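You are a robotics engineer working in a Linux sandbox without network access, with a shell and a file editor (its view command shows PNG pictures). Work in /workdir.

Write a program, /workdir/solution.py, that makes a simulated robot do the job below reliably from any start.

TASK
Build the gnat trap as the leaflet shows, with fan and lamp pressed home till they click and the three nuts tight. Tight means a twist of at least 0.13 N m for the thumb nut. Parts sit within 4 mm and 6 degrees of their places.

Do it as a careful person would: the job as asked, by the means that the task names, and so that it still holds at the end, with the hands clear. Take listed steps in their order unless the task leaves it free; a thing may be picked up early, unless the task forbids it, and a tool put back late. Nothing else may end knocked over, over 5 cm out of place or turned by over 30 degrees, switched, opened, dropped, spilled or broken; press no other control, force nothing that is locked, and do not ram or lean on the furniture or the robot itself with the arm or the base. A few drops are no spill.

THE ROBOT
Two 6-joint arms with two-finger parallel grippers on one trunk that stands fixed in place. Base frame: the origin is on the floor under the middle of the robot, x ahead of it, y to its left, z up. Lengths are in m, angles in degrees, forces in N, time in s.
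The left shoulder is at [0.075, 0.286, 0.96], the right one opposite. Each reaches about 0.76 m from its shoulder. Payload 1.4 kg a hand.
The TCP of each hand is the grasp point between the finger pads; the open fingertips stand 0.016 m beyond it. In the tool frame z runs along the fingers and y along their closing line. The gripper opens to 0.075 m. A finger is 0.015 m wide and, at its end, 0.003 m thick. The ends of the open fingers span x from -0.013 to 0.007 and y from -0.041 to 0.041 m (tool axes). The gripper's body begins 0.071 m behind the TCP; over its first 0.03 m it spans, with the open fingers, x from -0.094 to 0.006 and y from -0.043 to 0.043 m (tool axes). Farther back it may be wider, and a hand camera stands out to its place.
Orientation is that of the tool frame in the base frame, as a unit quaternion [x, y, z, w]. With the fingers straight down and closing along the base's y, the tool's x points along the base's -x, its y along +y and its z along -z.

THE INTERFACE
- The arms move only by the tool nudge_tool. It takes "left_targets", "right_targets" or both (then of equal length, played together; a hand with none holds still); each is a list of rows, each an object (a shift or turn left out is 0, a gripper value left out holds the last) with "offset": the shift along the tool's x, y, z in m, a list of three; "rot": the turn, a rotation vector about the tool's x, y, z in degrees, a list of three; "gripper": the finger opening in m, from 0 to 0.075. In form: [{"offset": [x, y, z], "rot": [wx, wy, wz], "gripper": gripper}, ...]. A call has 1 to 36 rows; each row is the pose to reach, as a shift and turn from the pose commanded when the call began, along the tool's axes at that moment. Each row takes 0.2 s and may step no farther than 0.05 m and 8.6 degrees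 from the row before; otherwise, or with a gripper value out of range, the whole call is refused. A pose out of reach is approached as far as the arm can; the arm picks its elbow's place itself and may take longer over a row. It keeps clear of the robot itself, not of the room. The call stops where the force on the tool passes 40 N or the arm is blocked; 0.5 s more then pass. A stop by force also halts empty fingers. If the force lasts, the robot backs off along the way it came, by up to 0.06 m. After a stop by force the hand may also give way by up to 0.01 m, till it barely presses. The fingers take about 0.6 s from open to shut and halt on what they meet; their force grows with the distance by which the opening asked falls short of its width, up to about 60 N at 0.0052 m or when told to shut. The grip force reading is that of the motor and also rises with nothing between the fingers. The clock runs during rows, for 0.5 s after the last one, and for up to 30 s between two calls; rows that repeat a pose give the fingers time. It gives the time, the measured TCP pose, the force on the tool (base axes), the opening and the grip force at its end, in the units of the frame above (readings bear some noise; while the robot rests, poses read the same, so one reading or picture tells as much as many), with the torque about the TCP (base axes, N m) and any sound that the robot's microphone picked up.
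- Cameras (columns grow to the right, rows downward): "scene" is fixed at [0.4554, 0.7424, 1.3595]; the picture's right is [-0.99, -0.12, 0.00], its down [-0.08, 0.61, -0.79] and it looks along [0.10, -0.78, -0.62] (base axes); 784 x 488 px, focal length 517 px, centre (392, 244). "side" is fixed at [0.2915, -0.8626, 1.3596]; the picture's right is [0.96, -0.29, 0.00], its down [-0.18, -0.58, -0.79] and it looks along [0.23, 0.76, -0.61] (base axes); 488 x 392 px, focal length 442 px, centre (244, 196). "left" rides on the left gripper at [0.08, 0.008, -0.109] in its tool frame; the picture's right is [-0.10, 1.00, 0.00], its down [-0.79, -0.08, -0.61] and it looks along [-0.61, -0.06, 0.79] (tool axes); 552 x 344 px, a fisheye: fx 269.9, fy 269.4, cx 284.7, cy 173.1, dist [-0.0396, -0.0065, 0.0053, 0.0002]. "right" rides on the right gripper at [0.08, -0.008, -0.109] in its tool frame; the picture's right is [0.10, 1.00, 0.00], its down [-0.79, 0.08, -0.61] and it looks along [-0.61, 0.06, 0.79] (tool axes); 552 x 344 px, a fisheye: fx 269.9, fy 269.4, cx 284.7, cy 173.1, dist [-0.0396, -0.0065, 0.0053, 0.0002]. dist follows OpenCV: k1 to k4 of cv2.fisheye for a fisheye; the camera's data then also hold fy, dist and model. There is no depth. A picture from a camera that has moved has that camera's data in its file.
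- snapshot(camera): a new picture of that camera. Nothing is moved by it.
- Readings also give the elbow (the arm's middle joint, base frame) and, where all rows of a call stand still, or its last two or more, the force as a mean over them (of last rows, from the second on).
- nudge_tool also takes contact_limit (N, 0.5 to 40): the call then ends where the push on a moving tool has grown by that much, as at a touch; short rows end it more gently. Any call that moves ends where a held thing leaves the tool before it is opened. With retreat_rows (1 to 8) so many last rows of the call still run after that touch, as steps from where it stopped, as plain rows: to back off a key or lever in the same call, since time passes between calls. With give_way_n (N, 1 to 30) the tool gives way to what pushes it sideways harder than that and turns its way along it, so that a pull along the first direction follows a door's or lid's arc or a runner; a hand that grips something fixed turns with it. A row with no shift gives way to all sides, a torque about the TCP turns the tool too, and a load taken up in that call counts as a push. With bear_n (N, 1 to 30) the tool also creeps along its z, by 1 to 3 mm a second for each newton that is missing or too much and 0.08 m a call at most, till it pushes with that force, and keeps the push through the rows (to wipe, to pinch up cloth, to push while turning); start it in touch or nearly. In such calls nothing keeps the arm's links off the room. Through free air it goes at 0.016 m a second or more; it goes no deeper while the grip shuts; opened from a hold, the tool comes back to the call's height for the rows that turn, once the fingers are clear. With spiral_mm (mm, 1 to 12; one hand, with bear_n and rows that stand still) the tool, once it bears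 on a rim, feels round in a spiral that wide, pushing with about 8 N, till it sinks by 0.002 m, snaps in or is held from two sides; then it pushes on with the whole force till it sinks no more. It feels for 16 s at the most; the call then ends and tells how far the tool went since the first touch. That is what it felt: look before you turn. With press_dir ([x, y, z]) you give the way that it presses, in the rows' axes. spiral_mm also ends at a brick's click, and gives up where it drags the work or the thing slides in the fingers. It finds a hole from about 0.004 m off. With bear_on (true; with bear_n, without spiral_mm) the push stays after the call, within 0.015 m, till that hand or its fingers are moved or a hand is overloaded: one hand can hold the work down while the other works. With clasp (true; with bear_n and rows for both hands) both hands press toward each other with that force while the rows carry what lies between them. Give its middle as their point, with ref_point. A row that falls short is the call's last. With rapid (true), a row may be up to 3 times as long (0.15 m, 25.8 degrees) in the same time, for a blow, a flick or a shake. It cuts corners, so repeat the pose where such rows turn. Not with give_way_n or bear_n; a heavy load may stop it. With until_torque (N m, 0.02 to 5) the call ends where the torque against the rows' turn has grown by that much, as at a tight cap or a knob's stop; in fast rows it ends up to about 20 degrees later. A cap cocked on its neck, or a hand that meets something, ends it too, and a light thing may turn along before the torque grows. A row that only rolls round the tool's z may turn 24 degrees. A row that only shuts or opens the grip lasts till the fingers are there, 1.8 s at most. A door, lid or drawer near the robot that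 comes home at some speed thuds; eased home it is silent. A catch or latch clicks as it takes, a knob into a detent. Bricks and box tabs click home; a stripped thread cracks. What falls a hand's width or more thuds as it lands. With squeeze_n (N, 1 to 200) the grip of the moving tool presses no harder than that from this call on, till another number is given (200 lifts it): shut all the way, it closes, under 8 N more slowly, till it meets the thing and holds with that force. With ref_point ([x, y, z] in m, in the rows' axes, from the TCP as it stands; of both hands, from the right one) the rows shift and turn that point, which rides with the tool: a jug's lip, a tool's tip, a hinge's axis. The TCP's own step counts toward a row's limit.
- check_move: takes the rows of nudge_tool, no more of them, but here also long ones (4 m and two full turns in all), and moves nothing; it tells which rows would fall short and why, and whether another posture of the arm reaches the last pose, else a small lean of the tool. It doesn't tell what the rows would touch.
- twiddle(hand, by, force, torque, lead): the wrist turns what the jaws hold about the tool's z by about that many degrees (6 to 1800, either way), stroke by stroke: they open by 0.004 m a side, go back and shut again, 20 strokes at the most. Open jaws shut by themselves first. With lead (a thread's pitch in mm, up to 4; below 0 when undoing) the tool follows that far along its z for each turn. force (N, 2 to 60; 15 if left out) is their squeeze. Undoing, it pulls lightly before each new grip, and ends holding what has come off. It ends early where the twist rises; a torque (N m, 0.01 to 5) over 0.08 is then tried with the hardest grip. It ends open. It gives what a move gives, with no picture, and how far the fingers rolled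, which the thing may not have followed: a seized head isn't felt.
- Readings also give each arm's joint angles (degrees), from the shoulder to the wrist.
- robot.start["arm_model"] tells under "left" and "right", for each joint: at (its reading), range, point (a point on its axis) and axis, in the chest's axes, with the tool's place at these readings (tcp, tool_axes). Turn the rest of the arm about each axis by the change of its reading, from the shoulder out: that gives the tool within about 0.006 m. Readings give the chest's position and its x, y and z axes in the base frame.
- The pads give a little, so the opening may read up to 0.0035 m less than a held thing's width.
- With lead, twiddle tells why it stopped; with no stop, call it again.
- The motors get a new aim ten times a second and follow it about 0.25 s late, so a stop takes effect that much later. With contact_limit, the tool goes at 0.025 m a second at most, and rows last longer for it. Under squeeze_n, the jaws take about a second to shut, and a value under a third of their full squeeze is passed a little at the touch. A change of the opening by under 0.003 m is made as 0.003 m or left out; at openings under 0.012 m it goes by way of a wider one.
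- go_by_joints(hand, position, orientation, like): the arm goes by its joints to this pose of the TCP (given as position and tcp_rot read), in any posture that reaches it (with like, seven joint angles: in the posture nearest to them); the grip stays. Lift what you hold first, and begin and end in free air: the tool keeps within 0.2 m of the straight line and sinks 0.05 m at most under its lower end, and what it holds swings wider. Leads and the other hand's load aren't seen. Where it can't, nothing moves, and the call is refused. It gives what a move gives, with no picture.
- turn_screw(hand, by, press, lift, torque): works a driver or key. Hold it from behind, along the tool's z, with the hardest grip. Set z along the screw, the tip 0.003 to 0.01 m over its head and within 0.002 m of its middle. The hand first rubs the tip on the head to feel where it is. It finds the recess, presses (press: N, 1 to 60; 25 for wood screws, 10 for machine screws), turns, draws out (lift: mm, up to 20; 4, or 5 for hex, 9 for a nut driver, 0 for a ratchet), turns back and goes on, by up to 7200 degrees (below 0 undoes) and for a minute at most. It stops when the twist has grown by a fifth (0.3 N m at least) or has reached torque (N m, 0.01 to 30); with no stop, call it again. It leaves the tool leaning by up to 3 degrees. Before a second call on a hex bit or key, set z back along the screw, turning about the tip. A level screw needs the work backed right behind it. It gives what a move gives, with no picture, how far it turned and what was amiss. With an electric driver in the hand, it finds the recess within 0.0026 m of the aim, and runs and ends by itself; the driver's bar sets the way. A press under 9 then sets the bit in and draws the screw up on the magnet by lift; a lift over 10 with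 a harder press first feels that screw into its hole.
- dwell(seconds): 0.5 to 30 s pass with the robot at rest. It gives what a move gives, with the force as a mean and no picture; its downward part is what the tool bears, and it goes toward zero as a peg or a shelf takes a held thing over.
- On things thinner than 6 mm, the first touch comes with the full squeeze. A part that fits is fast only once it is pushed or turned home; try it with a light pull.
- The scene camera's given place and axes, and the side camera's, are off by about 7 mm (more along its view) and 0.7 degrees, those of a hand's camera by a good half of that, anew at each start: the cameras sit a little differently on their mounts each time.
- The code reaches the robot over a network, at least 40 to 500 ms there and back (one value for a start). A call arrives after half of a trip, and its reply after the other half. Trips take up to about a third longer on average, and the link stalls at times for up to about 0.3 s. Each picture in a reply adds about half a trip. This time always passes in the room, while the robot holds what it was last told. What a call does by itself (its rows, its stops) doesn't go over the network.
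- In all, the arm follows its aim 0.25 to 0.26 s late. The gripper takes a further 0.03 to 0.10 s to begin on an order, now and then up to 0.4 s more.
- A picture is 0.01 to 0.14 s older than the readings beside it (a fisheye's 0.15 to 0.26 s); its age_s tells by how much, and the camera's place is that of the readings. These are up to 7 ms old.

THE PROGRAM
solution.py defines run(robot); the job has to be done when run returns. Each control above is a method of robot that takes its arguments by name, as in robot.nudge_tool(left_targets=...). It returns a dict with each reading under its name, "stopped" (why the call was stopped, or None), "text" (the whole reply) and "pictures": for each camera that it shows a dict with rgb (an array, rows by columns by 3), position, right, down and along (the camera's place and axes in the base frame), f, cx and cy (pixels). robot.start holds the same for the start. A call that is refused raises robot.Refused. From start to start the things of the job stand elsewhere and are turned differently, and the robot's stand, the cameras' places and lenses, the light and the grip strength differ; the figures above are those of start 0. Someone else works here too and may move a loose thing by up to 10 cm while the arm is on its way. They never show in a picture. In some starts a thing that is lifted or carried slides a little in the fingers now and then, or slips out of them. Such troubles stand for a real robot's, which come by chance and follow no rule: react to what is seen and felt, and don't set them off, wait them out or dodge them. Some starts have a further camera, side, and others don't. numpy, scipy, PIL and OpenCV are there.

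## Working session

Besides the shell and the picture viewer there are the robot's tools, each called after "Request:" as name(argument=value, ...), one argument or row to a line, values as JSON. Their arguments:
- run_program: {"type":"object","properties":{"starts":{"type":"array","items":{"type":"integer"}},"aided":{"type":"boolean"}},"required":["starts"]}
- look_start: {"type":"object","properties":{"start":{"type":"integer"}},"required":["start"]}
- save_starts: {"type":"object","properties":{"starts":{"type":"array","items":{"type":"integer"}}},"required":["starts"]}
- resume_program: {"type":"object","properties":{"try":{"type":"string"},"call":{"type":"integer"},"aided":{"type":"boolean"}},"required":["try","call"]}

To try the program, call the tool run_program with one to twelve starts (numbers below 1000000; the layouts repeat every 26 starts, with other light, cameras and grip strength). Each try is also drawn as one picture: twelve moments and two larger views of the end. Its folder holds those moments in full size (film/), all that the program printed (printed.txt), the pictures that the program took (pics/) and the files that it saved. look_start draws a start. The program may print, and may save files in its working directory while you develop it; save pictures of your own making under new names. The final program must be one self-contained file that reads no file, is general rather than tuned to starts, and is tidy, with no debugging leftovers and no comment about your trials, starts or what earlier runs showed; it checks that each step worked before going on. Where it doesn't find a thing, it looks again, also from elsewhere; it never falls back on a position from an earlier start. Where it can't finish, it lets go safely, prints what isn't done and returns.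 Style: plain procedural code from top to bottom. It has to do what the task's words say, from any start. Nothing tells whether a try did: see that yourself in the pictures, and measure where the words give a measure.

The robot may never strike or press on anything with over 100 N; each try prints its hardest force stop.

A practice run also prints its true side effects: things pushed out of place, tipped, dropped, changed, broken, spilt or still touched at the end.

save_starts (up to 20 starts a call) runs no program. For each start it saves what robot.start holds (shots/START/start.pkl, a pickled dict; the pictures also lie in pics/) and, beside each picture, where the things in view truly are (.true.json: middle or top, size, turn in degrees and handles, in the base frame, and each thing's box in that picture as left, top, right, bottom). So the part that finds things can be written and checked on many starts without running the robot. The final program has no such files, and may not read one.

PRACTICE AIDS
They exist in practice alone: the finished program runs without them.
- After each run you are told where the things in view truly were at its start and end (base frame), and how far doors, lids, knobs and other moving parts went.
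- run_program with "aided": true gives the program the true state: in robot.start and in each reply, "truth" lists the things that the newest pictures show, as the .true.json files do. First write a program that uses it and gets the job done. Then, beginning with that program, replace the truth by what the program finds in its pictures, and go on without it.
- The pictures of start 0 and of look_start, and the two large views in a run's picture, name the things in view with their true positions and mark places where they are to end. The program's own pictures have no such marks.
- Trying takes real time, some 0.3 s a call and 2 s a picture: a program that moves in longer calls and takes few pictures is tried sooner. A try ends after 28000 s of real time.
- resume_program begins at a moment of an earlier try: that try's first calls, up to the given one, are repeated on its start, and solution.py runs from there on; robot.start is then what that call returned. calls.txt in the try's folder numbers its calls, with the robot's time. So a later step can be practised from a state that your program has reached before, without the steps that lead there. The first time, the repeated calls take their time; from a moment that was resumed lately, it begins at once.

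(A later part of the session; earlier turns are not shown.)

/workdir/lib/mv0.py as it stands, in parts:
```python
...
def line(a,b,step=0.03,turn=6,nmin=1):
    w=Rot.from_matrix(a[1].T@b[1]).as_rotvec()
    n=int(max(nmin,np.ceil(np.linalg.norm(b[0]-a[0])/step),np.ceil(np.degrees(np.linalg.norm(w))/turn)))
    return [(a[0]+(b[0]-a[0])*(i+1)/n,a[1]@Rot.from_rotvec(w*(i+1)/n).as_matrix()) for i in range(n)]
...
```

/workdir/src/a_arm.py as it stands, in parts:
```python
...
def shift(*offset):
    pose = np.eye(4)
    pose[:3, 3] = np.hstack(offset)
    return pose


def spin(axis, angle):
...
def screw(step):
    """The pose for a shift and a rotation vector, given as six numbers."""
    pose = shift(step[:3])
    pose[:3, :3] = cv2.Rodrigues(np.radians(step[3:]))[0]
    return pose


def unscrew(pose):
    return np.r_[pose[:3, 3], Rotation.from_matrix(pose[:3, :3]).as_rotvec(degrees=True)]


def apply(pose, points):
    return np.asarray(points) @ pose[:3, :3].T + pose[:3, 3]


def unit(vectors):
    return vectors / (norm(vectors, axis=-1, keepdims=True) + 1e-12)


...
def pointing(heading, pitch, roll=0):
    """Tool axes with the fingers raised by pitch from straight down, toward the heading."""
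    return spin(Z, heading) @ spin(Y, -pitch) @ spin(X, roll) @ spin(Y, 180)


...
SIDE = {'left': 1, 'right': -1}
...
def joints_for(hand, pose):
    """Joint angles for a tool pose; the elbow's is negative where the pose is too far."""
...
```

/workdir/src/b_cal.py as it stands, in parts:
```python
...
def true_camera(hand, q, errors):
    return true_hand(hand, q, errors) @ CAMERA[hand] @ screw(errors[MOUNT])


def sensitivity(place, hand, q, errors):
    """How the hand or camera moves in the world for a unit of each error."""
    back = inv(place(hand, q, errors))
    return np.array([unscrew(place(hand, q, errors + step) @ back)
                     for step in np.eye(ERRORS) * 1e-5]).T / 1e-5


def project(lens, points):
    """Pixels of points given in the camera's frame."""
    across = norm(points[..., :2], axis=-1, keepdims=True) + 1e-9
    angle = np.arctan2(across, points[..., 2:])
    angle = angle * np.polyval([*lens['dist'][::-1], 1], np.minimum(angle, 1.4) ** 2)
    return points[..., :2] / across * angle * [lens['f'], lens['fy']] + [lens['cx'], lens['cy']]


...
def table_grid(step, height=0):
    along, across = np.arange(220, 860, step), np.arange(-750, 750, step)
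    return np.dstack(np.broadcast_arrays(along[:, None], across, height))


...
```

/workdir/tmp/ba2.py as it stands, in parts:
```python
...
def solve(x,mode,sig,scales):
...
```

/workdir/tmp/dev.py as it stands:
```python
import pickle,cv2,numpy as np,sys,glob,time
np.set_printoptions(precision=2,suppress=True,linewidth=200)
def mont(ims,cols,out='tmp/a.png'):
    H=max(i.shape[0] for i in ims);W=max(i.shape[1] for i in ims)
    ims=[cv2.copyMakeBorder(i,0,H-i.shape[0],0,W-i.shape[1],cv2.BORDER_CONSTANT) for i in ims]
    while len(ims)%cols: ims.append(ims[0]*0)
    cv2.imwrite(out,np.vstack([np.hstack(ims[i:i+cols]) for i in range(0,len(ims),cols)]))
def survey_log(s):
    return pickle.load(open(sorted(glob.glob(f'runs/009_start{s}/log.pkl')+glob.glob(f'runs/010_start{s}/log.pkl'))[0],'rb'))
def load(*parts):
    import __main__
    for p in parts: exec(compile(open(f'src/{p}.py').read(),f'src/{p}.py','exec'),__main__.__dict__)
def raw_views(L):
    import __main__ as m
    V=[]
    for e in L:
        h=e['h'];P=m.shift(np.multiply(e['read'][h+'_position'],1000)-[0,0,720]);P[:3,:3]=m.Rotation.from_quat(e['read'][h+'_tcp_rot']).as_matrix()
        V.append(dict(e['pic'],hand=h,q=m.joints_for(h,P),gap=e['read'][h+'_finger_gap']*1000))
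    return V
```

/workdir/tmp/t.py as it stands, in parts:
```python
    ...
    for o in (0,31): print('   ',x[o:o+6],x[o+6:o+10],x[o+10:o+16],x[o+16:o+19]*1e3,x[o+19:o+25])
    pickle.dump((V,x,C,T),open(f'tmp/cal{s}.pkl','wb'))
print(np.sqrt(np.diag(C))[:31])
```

View /workdir/tmp/a.png

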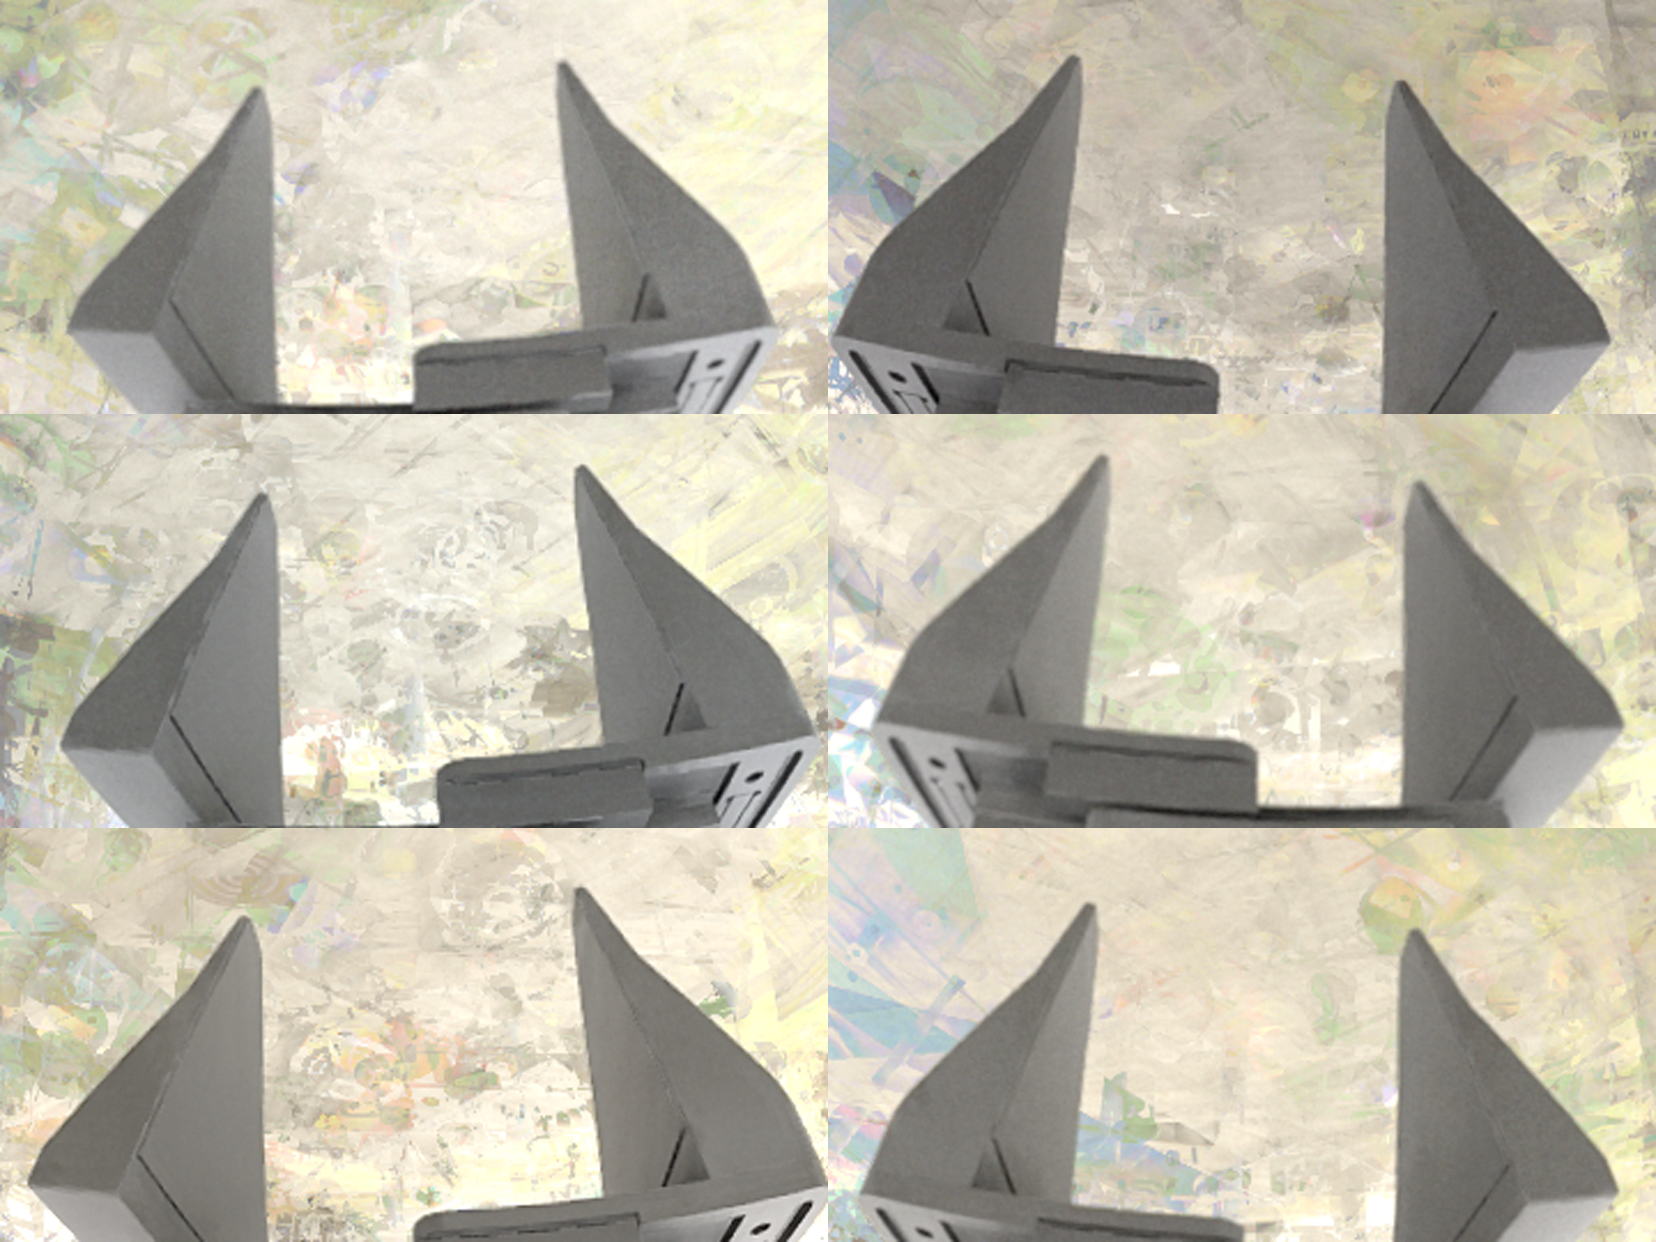

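```bash
cd /workdir; cat > tmp/t2.py <<'E'
import sys;sys.path.insert(0,'tmp')
from dev import *
from scipy.optimize import least_squares
load('a_arm','b_cal')
D=[]
for s in range(12):
    V,x,C,T=pickle.load(open(f'tmp/cal{s}.pkl','rb'))
    for k,h in enumerate(SIDE):
        im=np.median([v['rgb'].mean(2) for v in V if v['hand']==h],0)
        D.append((h,V[0],CAMERA[h]@screw(x[31*k+19:31*k+25]),im.astype(np.float32),x[31*k+19:31*k+25]))
# inner silhouette (plane y=37.5) and outer silhouette (plane x=6)
def edge(im,lens,cam,P,dirn):
    s=np.arange(-5,5.01,.1);uv=project(lens,apply(inv(cam),P+s[:,None]*dirn)).astype(np.float32)
    p=cv2.remap(im,uv[None],None,cv2.INTER_CUBIC)[0];g=np.convolve(np.gradient(p),np.ones(5),'same');return s[g.argmax()]
out=[]
for z in (14,12,8,4,0,-5,-10,-15,-20,-25,-30,-35,-40,-45):
    r=[]
    for sg in (1,-1):
        t0=np.interp(-z,[-16,0,20,45],[2,5,11,25])
        a=np.array([t0+edge(im,v,cam,np.array([6,sg*(37.5+t0),z]),np.array([0,sg,0])) for h,v,cam,im,m in D]);r+=[np.median(a),a.std()]
    print('outer z',z,np.array(r))
for x0,z0 in ((2,16),(-2,16),(-6,14),(-10,10),(-15,6),(-21,0),(-30,-10),(-40,-20),(-55,-32),(-70,-39)):
    r=[]
    for sg in (1,-1):
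        a=np.array([edge(im,v,cam,np.array([x0,sg*37.5,z0]),np.array([0,-sg,0])) for h,v,cam,im,m in D]);r+=[np.median(a),a.std()]
    print('inner',x0,z0,np.array(r))
r=[]
for sg in (1,-1):
    a=np.array([16+edge(im,v,cam,np.array([6,sg*38.5,16]),np.array([0,0,1])) for h,v,cam,im,m in D]);print('tip z',np.median(a),a.std(),a)
ims=[]
for h,v,cam,im,m in D[:12]:
    y,z=np.meshgrid(np.arange(-70,70,.35),np.arange(25,-60,-.35));uv=project(v,apply(inv(cam),np.dstack([0*y+6,y,z]))).astype(np.float32)
    ims.append(cv2.remap(im,uv,None,cv2.INTER_CUBIC))
A=[]
for h,v,cam,im,m in D:
    y,z=np.meshgrid(np.arange(-70,70,.1),np.arange(25,-60,-.1));uv=project(v,apply(inv(cam),np.dstack([0*y+6,y,z]))).astype(np.float32)
    A.append(cv2.remap(im,uv,None,cv2.INTER_CUBIC))
A=(255*np.clip(np.mean(A,0)/170,0,1)**.7).astype(np.uint8);A=np.dstack([A]*3)
for a in range(0,1400,100): cv2.line(A,(a,0),(a,900),(255,120,0));cv2.putText(A,str(a//10-70),(a,12),0,.5,(0,0,255))
for a in range(50,850,100): cv2.line(A,(0,a),(1400,a),(255,120,0));cv2.putText(A,str(25-a//10),(0,a),0,.5,(0,0,255))
cv2.imwrite('tmp/a.png',A)
E
python3 tmp/t2.py
```

```text
outer z 14 [3.32 2.16 2.57 2.12]
outer z 12 [3.45 0.88 2.6  1.  ]
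outer z 8 [4.   0.43 3.1  1.04]
outer z 4 [4.85 0.52 3.85 0.44]
outer z 0 [5.4  0.5  4.8  0.48]
outer z -5 [6.45 0.56 5.5  0.49]
outer z -10 [7.3  0.5  6.4  1.03]
outer z -15 [8.5  0.72 7.65 0.71]
outer z -20 [10.75  0.68  9.5   0.66]
outer z -25 [12.85  0.85 11.7   1.  ]
outer z -30 [15.    0.74 13.9   0.85]
outer z -35 [17.05  0.69 15.85  1.44]
outer z -40 [19.05  0.63 17.9   2.09]
outer z -45 [21.3   0.57 20.7   2.44]
inner 2 16 [-1.25  0.51 -0.8   0.43]
inner -2 16 [-1.3   0.49 -0.5   0.45]
inner -6 14 [-1.    0.35 -0.15  1.09]
inner -10 10 [-0.8   0.37 -0.1   0.73]
inner -15 6 [-1.05  0.32 -0.45  0.56]
inner -21 0 [-1.4   0.29 -0.4   0.35]
inner -30 -10 [-1.95  1.49 -1.15  0.29]
inner -40 -20 [-2.8   0.59 -1.95  0.33]
inner -55 -32 [-4.2   3.02 -1.35  3.14]
inner -70 -39 [-2.25  2.8   0.3   2.36]
tip z 12.699999999999994 1.108106179729879 [13.3 14.2 13.9 11.7 12.6 11.2 12.5 12.6 13.3 11.5 11.9 15.6 12.6 12.5 12.8 11.2 14.7 13.4 13.7 11.7 11.6 13.4 13.8 13.2]
tip z 13.399999999999991 1.0879947788886124 [14.  13.2 13.8 12.3 12.4 11.9 13.8 13.7 14.6 11.6 11.9 11.3 12.2 13.3 14.2 11.2 14.7 14.4 13.7 11.5 13.5 13.7 12.7 14.1]
```

View /workdir/tmp/a.png

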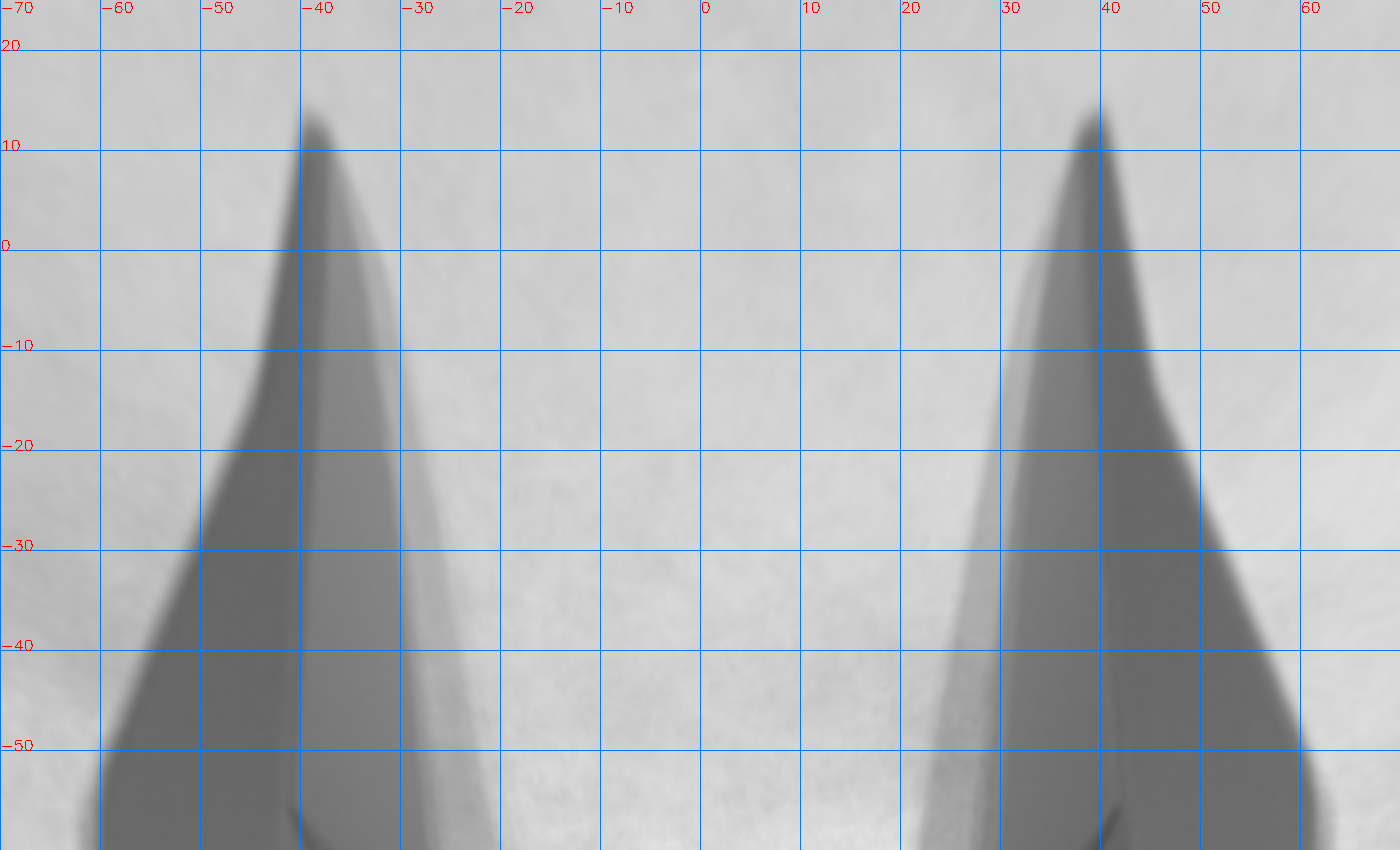

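```bash
cd /workdir; cat > tmp/t2.py <<'E'
import sys;sys.path.insert(0,'tmp')
from dev import *
import warnings;warnings.simplefilter('ignore')
load('a_arm','b_cal')
def stack(V,z,step=1.5):
    out=[]
    for v in V:
        P=apply(inv(v['pose']),table_grid(step,z));uv=project(v,P).astype(np.float32)
        ok=cv2.remap(v['free'],uv,None,cv2.INTER_NEAREST)*(norm(P,axis=2)<520)>0
        im=cv2.remap(v['rgb'],uv,None,cv2.INTER_LINEAR).astype(np.float32);im[~ok]=np.nan
        if 'white' not in v: v['white']=np.nanmedian(im[80:300,150:-150].reshape(-1,3),0)
        out.append(im/v['white'])
    return np.array(out)
ims=[]
for s in (0,9):
    V,x,C,T=pickle.load(open(f'tmp/cal{s}.pkl','rb'))
    for z in (10,44):
        S=stack(V,z);ims.append(np.clip(np.nan_to_num(np.nanmedian(S,0))*120,0,255).astype(np.uint8)[:400,60:-100,::-1])
    print(np.array([v['white'] for v in V]).T)
n=np.isfinite(S[...,0]).sum(0);print(n[20::40,::50])
mont(ims,2)
E
python3 tmp/t2.py
```

```text
[[162. 150. 163. 142. 148. 147. 138. 136. 165. 123. 107. 116.  90. 106.  90. 125. 109. 131.]
 [156. 145. 157. 136. 142. 140. 132. 130. 159. 114. 100. 109.  94.  99.  92. 126. 101. 122.]
 [143. 132. 145. 121. 130. 125. 119. 117. 145.  99.  87.  98.  74.  85.  74. 101.  86. 105.]]
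[[139. 133. 134. 122. 121. 111. 116. 113. 121. 139. 126. 111. 114. 120. 112. 109. 126. 121.]
 [133. 127. 128. 117. 115. 106. 110. 107. 115. 136. 126. 123. 118. 123. 123. 117. 123. 124.]
 [118. 114. 113. 101. 102.  92.  96.  93. 102. 120. 106.  97. 103. 102.  99.  96. 107.  99.]]
[[1 1 2 2 2 2 3 5 7 6 4 4 5 3 3 3 2 2 1 1]
 [1 1 2 3 4 5 4 5 6 4 4 5 6 5 4 5 2 2 2 1]
 [1 1 2 2 5 5 5 6 8 6 5 6 8 6 5 5 4 2 2 1]
 [2 2 1 3 5 5 5 8 7 8 8 7 8 8 5 4 4 3 1 2]
 [2 1 3 4 3 5 5 7 9 8 4 7 9 7 5 3 4 4 2 1]
 [1 2 2 4 5 5 6 7 9 6 6 6 8 6 5 3 4 4 4 2]
 [2 2 3 5 4 6 6 6 7 7 7 7 6 5 6 5 5 4 2 2]
 [2 2 2 2 2 6 5 5 6 6 7 8 6 5 6 5 2 2 2 2]
 [1 2 1 3 2 4 3 4 5 4 6 5 4 4 3 4 2 2 2 2]
 [0 0 1 2 2 1 2 4 4 2 2 2 3 3 2 2 2 2 1 0]
 [0 0 0 0 2 1 2 1 1 1 0 1 1 1 2 2 2 0 0 0]]
```

View /workdir/tmp/a.png

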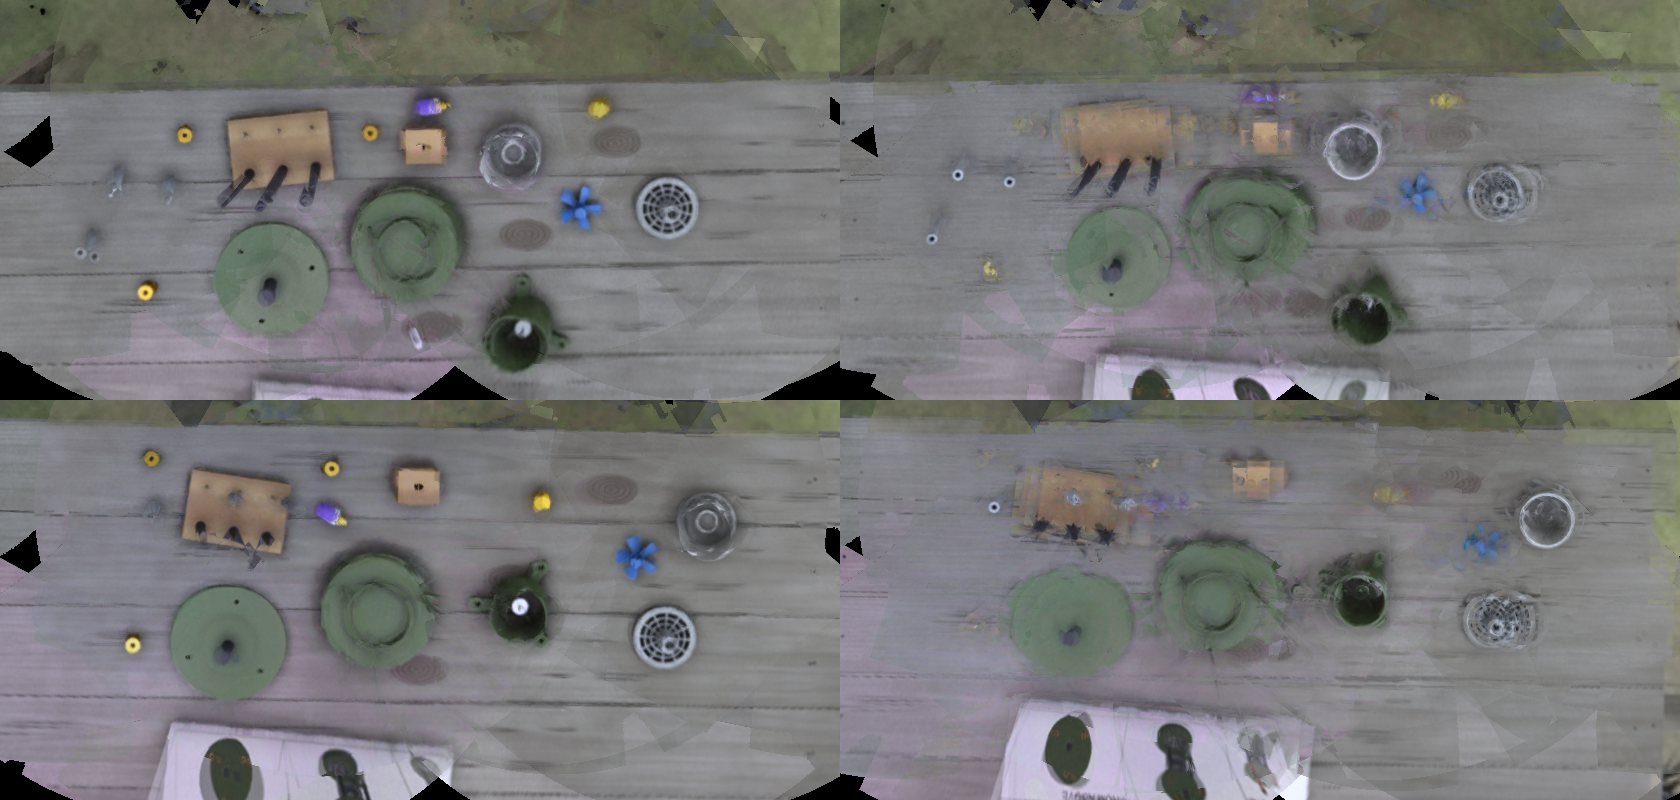

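```bash
cd /workdir; cat > src/c_shapes.py <<'E'
# ------------------------------------------------------------------------------- shapes

ROD_RING, ROD_TOP = 64, 175


def tubes(*rows):
    """Rows of (x, y, inner radius, outer radius, bottom, top); a ring holds three tubes."""
    return np.array([(*apply(spin(Z, angle), [ring, 0, 0])[:2], *size)
                     for ring, *size in rows for angle in ((0, 120, 240) if ring else (0,))])


def box(xs, ys, zs):
    return [(x, y, z) for x in xs for y in ys for z in zs]


def hull(corners):
    """A convex body as its corners and the planes of its faces."""
    return np.array(corners, float), np.unique(ConvexHull(corners).equations.round(6), axis=0)


# Each part stands on its origin, with x toward its first rod or hole.
TUBES = {
    'base': tubes((0, 0, 82, 0, 22.4), (0, 42.5, 45.6, 22.4, 30), (ROD_RING, 0, 3, 22.4, ROD_TOP)),
    'cup': tubes((0, 38, 41, 0, 40), (0, 13.2, 16.6, 4, 10.5), (0, 0, 38, 0, 4)),
    'lure': tubes((0, 0, 12.5, 0, 24)),
    'short': tubes((0, 3.4, 8, 0, 44)),
    'duct': tubes((0, 38, 41, 0, 34), (0, 0, 11.6, 0, 11), (0, 0, 1.5, 11, 20),
                  (ROD_RING, 3.6, 10, 0, 6)),
    'rotor': tubes((0, 0, 8, 0, 20), (0, 8, 32, 0, 10)),
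    'grid': tubes((0, 37.8, 46, 0, 9), (0, 6.9, 13, 6, 24), (0, 13, 37.8, 6, 9)),
    'lamp': tubes((0, 0, 10, 21, 47), (0, 0, 11, 13, 21), (0, 0, 6, 0, 13)),
    'long': tubes((0, 3.4, 8, 0, 88)),
    'roof': tubes((0, 0, 88, 0, 4), (0, 0, 10, 12, 27), (0, 0, 11.7, 27, 33), (0, 0, 30, 4, 9),
                  (ROD_RING, 0, 3.3, 0, 4)),
    'nut': tubes((0, 3.3, 11, 0, 12)),
}
E
cat > tmp/t2.py <<'E'
import sys;sys.path.insert(0,'tmp')
from dev import *
load('a_arm','b_cal','c_shapes')
KIND={'gnat trap base':'base','catch cup':'cup','scent lure':'lure','fan duct':'duct','lamp grid':'grid','rain roof':'roof','short spacer':'short','long spacer':'long','fan rotor':'rotor','thumb nut':'nut','violet lamp':'lamp'}
# probe points per kind: (r, z)
PR={'base':(55,22),'cup':(39.5,38),'lure':(3,14),'duct':(39.5,20),'grid':(42,8),'roof':(50,4),'short':(1,20),'long':(1,40),'rotor':(3,14),'nut':(7,8),'lamp':(0,11)}
S={k:[] for k in list(PR)+['table']}
for s in range(12):
    V,x,C,T=pickle.load(open(f'tmp/cal{s}.pkl','rb'))
    tab={h:[] for h in SIDE}
    for v in V:
        P=apply(inv(v['pose']),table_grid(6)[28:70,30:-30]).reshape(-1,3);uv=project(v,P).round().astype(int);k=(uv>=0).all(1)&(uv<[552,344]).all(1)&(P[:,2]>0);uv=uv[k];uv=uv[v['free'][uv[:,1],uv[:,0]]>0]
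        v['lab']=np.log(cv2.GaussianBlur(v['rgb'].astype(np.float32),(0,0),.8)+8)@np.array([[1,-1,0],[-.5,-.5,1],[1/3,1/3,1/3]]).T
        v['t']=v['lab'][uv[:,1],uv[:,0]];tab[v['hand']].append(v['t'])
    for v in V:
        w=np.median(np.vstack(tab[v['hand']]),0);near=norm(v['t'][:,:2]-w[:2],axis=1)<.04;w[2]=np.median(v['t'][near,2]);v['lab']-=w;S['table'].append((v['t']-w)[::30])
        for t in T:
            k=KIND[t['name']];r,z=PR[k];a=np.arange(12)*np.pi/6;c=np.multiply(t['centre'],1000);c[2]=t['foot_top_z'][0]*1000-720
            if k=='duct': c[:2]-=15.8*np.array([-np.sin(np.radians(t['yaw'])),np.cos(np.radians(t['yaw']))])
            if k=='lamp': c[:2]+=0
            P=apply(inv(v['pose']),c+[-10,0,0]+np.c_[r*np.cos(a),r*np.sin(a),z+0*a]);uv=project(v,P).round().astype(int);ok=(uv>=0).all(1)&(uv<[552,344]).all(1)&(P[:,2]>0)&(norm(P,axis=1)<480);uv=uv[ok];uv=uv[v['free'][uv[:,1],uv[:,0]]>0]
            S[k].append(v['lab'][uv[:,1],uv[:,0]])
for k in S:
    a=np.vstack(S[k]);print(k,len(a),*[np.percentile(a[:,i],[10,25,50,75,90]) for i in range(3)])
E
python3 tmp/t2.py
```

```text
base 719 [-0.17 -0.16 -0.16 -0.15 -0.14] [-0.16 -0.13 -0.11 -0.09 -0.08] [-0.73 -0.5  -0.38 -0.29 -0.24]
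cup 686 [-0.03 -0.03 -0.02 -0.01  0.01] [-0.    0.02  0.04  0.07  0.08] [-0.5  -0.34 -0.12  0.1   0.3 ]
lure 693 [0.02 0.06 0.1  0.14 0.17] [-1.23 -1.03 -0.87 -0.36 -0.03] [-0.7  -0.43 -0.17  0.09  0.17]
duct 650 [-0.17 -0.16 -0.13 -0.04  0.  ] [-0.2  -0.17 -0.12 -0.04 -0.  ] [-1.38 -1.14 -0.87 -0.49 -0.21]
grid 489 [-0.05 -0.05 -0.04 -0.    0.  ] [0.   0.02 0.09 0.11 0.11] [-0.59 -0.32 -0.08  0.12  0.3 ]
roof 455 [-0.17 -0.17 -0.16 -0.16 -0.15] [-0.13 -0.13 -0.12 -0.11 -0.1 ] [-0.27 -0.23 -0.19 -0.16 -0.14]
short 1662 [-0.04 -0.04 -0.03 -0.    0.01] [0.   0.02 0.06 0.08 0.09] [-0.44 -0.33 -0.21 -0.11 -0.03]
long 2165 [-0.01 -0.    0.02  0.08  0.11] [-0.2  -0.11  0.01  0.06  0.08] [-1.09 -0.98 -0.75 -0.37 -0.1 ]
rotor 642 [-0.61 -0.51 -0.42 -0.32 -0.12] [0.31 0.62 0.73 0.81 0.91] [-0.79 -0.6  -0.44 -0.23 -0.04]
nut 905 [0.01 0.05 0.12 0.18 0.22] [-1.03 -0.84 -0.61 -0.24 -0.02] [-0.79 -0.54 -0.25 -0.05  0.14]
lamp 528 [-0.02  0.01  0.06  0.28  0.3 ] [-0.01  0.06  0.23  0.7   0.74] [-0.54 -0.35 -0.14  0.05  0.34]
table 31676 [-0.15 -0.02  0.    0.01  0.02] [-0.12 -0.03 -0.    0.01  0.03] [-0.45 -0.22 -0.05  0.04  0.11]
numpy/_core/fromnumeric.py:3860: RuntimeWarning: Mean of empty slice.
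  return _methods._mean(a, axis=axis, dtype=dtype,
numpy/_core/_methods.py:144: RuntimeWarning: invalid value encountered in scalar divide
  ret = ret.dtype.type(ret / rcount)
```

```bash
cd /workdir; cat > tmp/t2.py <<'E'
import sys;sys.path.insert(0,'tmp')
from dev import *
load('a_arm','b_cal')
A=[];B=[]
for s in range(12):
    V,x,C,T=pickle.load(open(f'tmp/cal{s}.pkl','rb'))
    prev={h:joints_for(h,shift(240,450*SIDE[h],280)@pointing(30*SIDE[h],0)) for h in SIDE}
    for v in V:
        h=v['hand'];e=x[:31] if h=='left' else x[31:];J=sensitivity(true_camera,h,v['q'],e)[:,25:]
        A.append(np.linalg.solve(J,unscrew(v['pose']@inv(true_camera(h,v['q'],e)))));B.append(np.clip((v['q']-prev[h])/1,-1,1));prev[h]=v['q']
A=np.array(A).reshape(24,9,6);B=np.array(B).reshape(24,9,6);B-=B.mean(1,keepdims=True)
print('slope per arm');print(((A*B).sum(1)/(B*B).sum(1)).T)
k=(A*B).sum((0,1))/(B*B).sum((0,1));print(k*100,A.std((0,1))*100,(A-k*B).std((0,1))*100)
print('mean residual per pose');print(A.mean(0).T*100)
E
python3 tmp/t2.py
```

```text
slope per arm
[[-0.1  -0.08 -0.08 -0.05 -0.08 -0.08 -0.09 -0.1  -0.08 -0.08 -0.08 -0.05 -0.05 -0.09 -0.08 -0.08 -0.07 -0.09 -0.07 -0.08 -0.07 -0.07 -0.06 -0.08]
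 [-0.    0.    0.01 -0.01 -0.    0.01 -0.01 -0.01 -0.   -0.02  0.   -0.01 -0.01 -0.    0.01  0.   -0.01 -0.01 -0.01 -0.01 -0.01  0.    0.   -0.  ]
 [-0.    0.01  0.02  0.01  0.01  0.01  0.02  0.01  0.01  0.02  0.02 -0.   -0.    0.01  0.02  0.   -0.01  0.02  0.01  0.01  0.02 -0.    0.01  0.02]
 [ 0.01 -0.02 -0.01 -0.01 -0.02 -0.01 -0.    0.    0.   -0.   -0.01  0.    0.   -0.   -0.02 -0.    0.   -0.   -0.03 -0.01  0.01 -0.   -0.02 -0.02]
 [-0.03 -0.04 -0.04 -0.03 -0.02 -0.03 -0.01 -0.04 -0.03 -0.04 -0.02 -0.03 -0.02 -0.04 -0.05 -0.03 -0.04 -0.03 -0.04 -0.05 -0.02 -0.03 -0.02 -0.05]
 [ 0.01  0.    0.01 -0.01 -0.   -0.01  0.01 -0.02  0.    0.   -0.   -0.01  0.    0.01 -0.    0.   -0.   -0.02  0.01 -0.01  0.02 -0.02  0.02 -0.02]]
[-7.65 -0.39  0.98 -0.7  -3.18 -0.15] [7.24 2.29 2.44 3.35 5.39 5.31] [3.47 2.26 2.25 3.29 4.48 5.3 ]
mean residual per pose
[[-3.98 -3.64 -3.22 -3.92 12.55 -5.61 -2.03 -1.6  11.18]
 [-0.28  1.72 -1.54  0.15  1.66  1.   -1.25 -1.31  0.12]
 [-2.43  1.2  -0.26  1.76  0.87  1.96 -3.19  0.56  0.63]
 [-2.07  1.89  1.38  0.4  -0.59  2.14 -3.77 -0.34  0.4 ]
 [-2.27  0.8  -3.26  2.3  -1.88 11.86 -2.47 -3.99 -1.18]
 [ 4.23  1.39  5.57  0.14 -6.31 -1.37  4.3   0.12 -8.11]]
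```

```bash
cd /workdir; cat > tmp/t2.py <<'E'
import sys;sys.path.insert(0,'tmp')
from dev import *
load('a_arm','b_cal')
L=pickle.load(open('runs/007_start12/log.pkl','rb'))
P,Ms,O,G2=pickle.load(open('tmp/g2.pkl','rb'))
ims=[]
for kind,zc,R in (('rotor',10,42),('duct',15,75),('grid',10,55)):
    o=[o for o in O if o['kind']==kind][0];c=o['p']+[0,0,zc/1e3];n=0
    for i in np.argsort(norm(P-c,axis=1)):
        pc=(c-P[i])@Ms[i];uv=project(L[i]['pic'],pc)
        if not(30<uv[1]<190 and 40<uv[0]<510): continue
        z=unit(pc);x=unit(np.cross(Ms[i][2],z));y=np.cross(z,x)
        a,b=np.meshgrid(np.linspace(-R,R,400),np.linspace(R,-R,400));m=project(L[i]['pic'],pc*1e3-a[...,None]*x+b[...,None]*y).astype(np.float32)
        im=cv2.remap(L[i]['pic']['rgb'][:,:,::-1],m,None,cv2.INTER_CUBIC);ims.append((255*(im/255)**.7).astype(np.uint8));n+=1
        if n==4: break
mont(ims,4)
E
python3 tmp/t2.py
```

```text
(no output)
```

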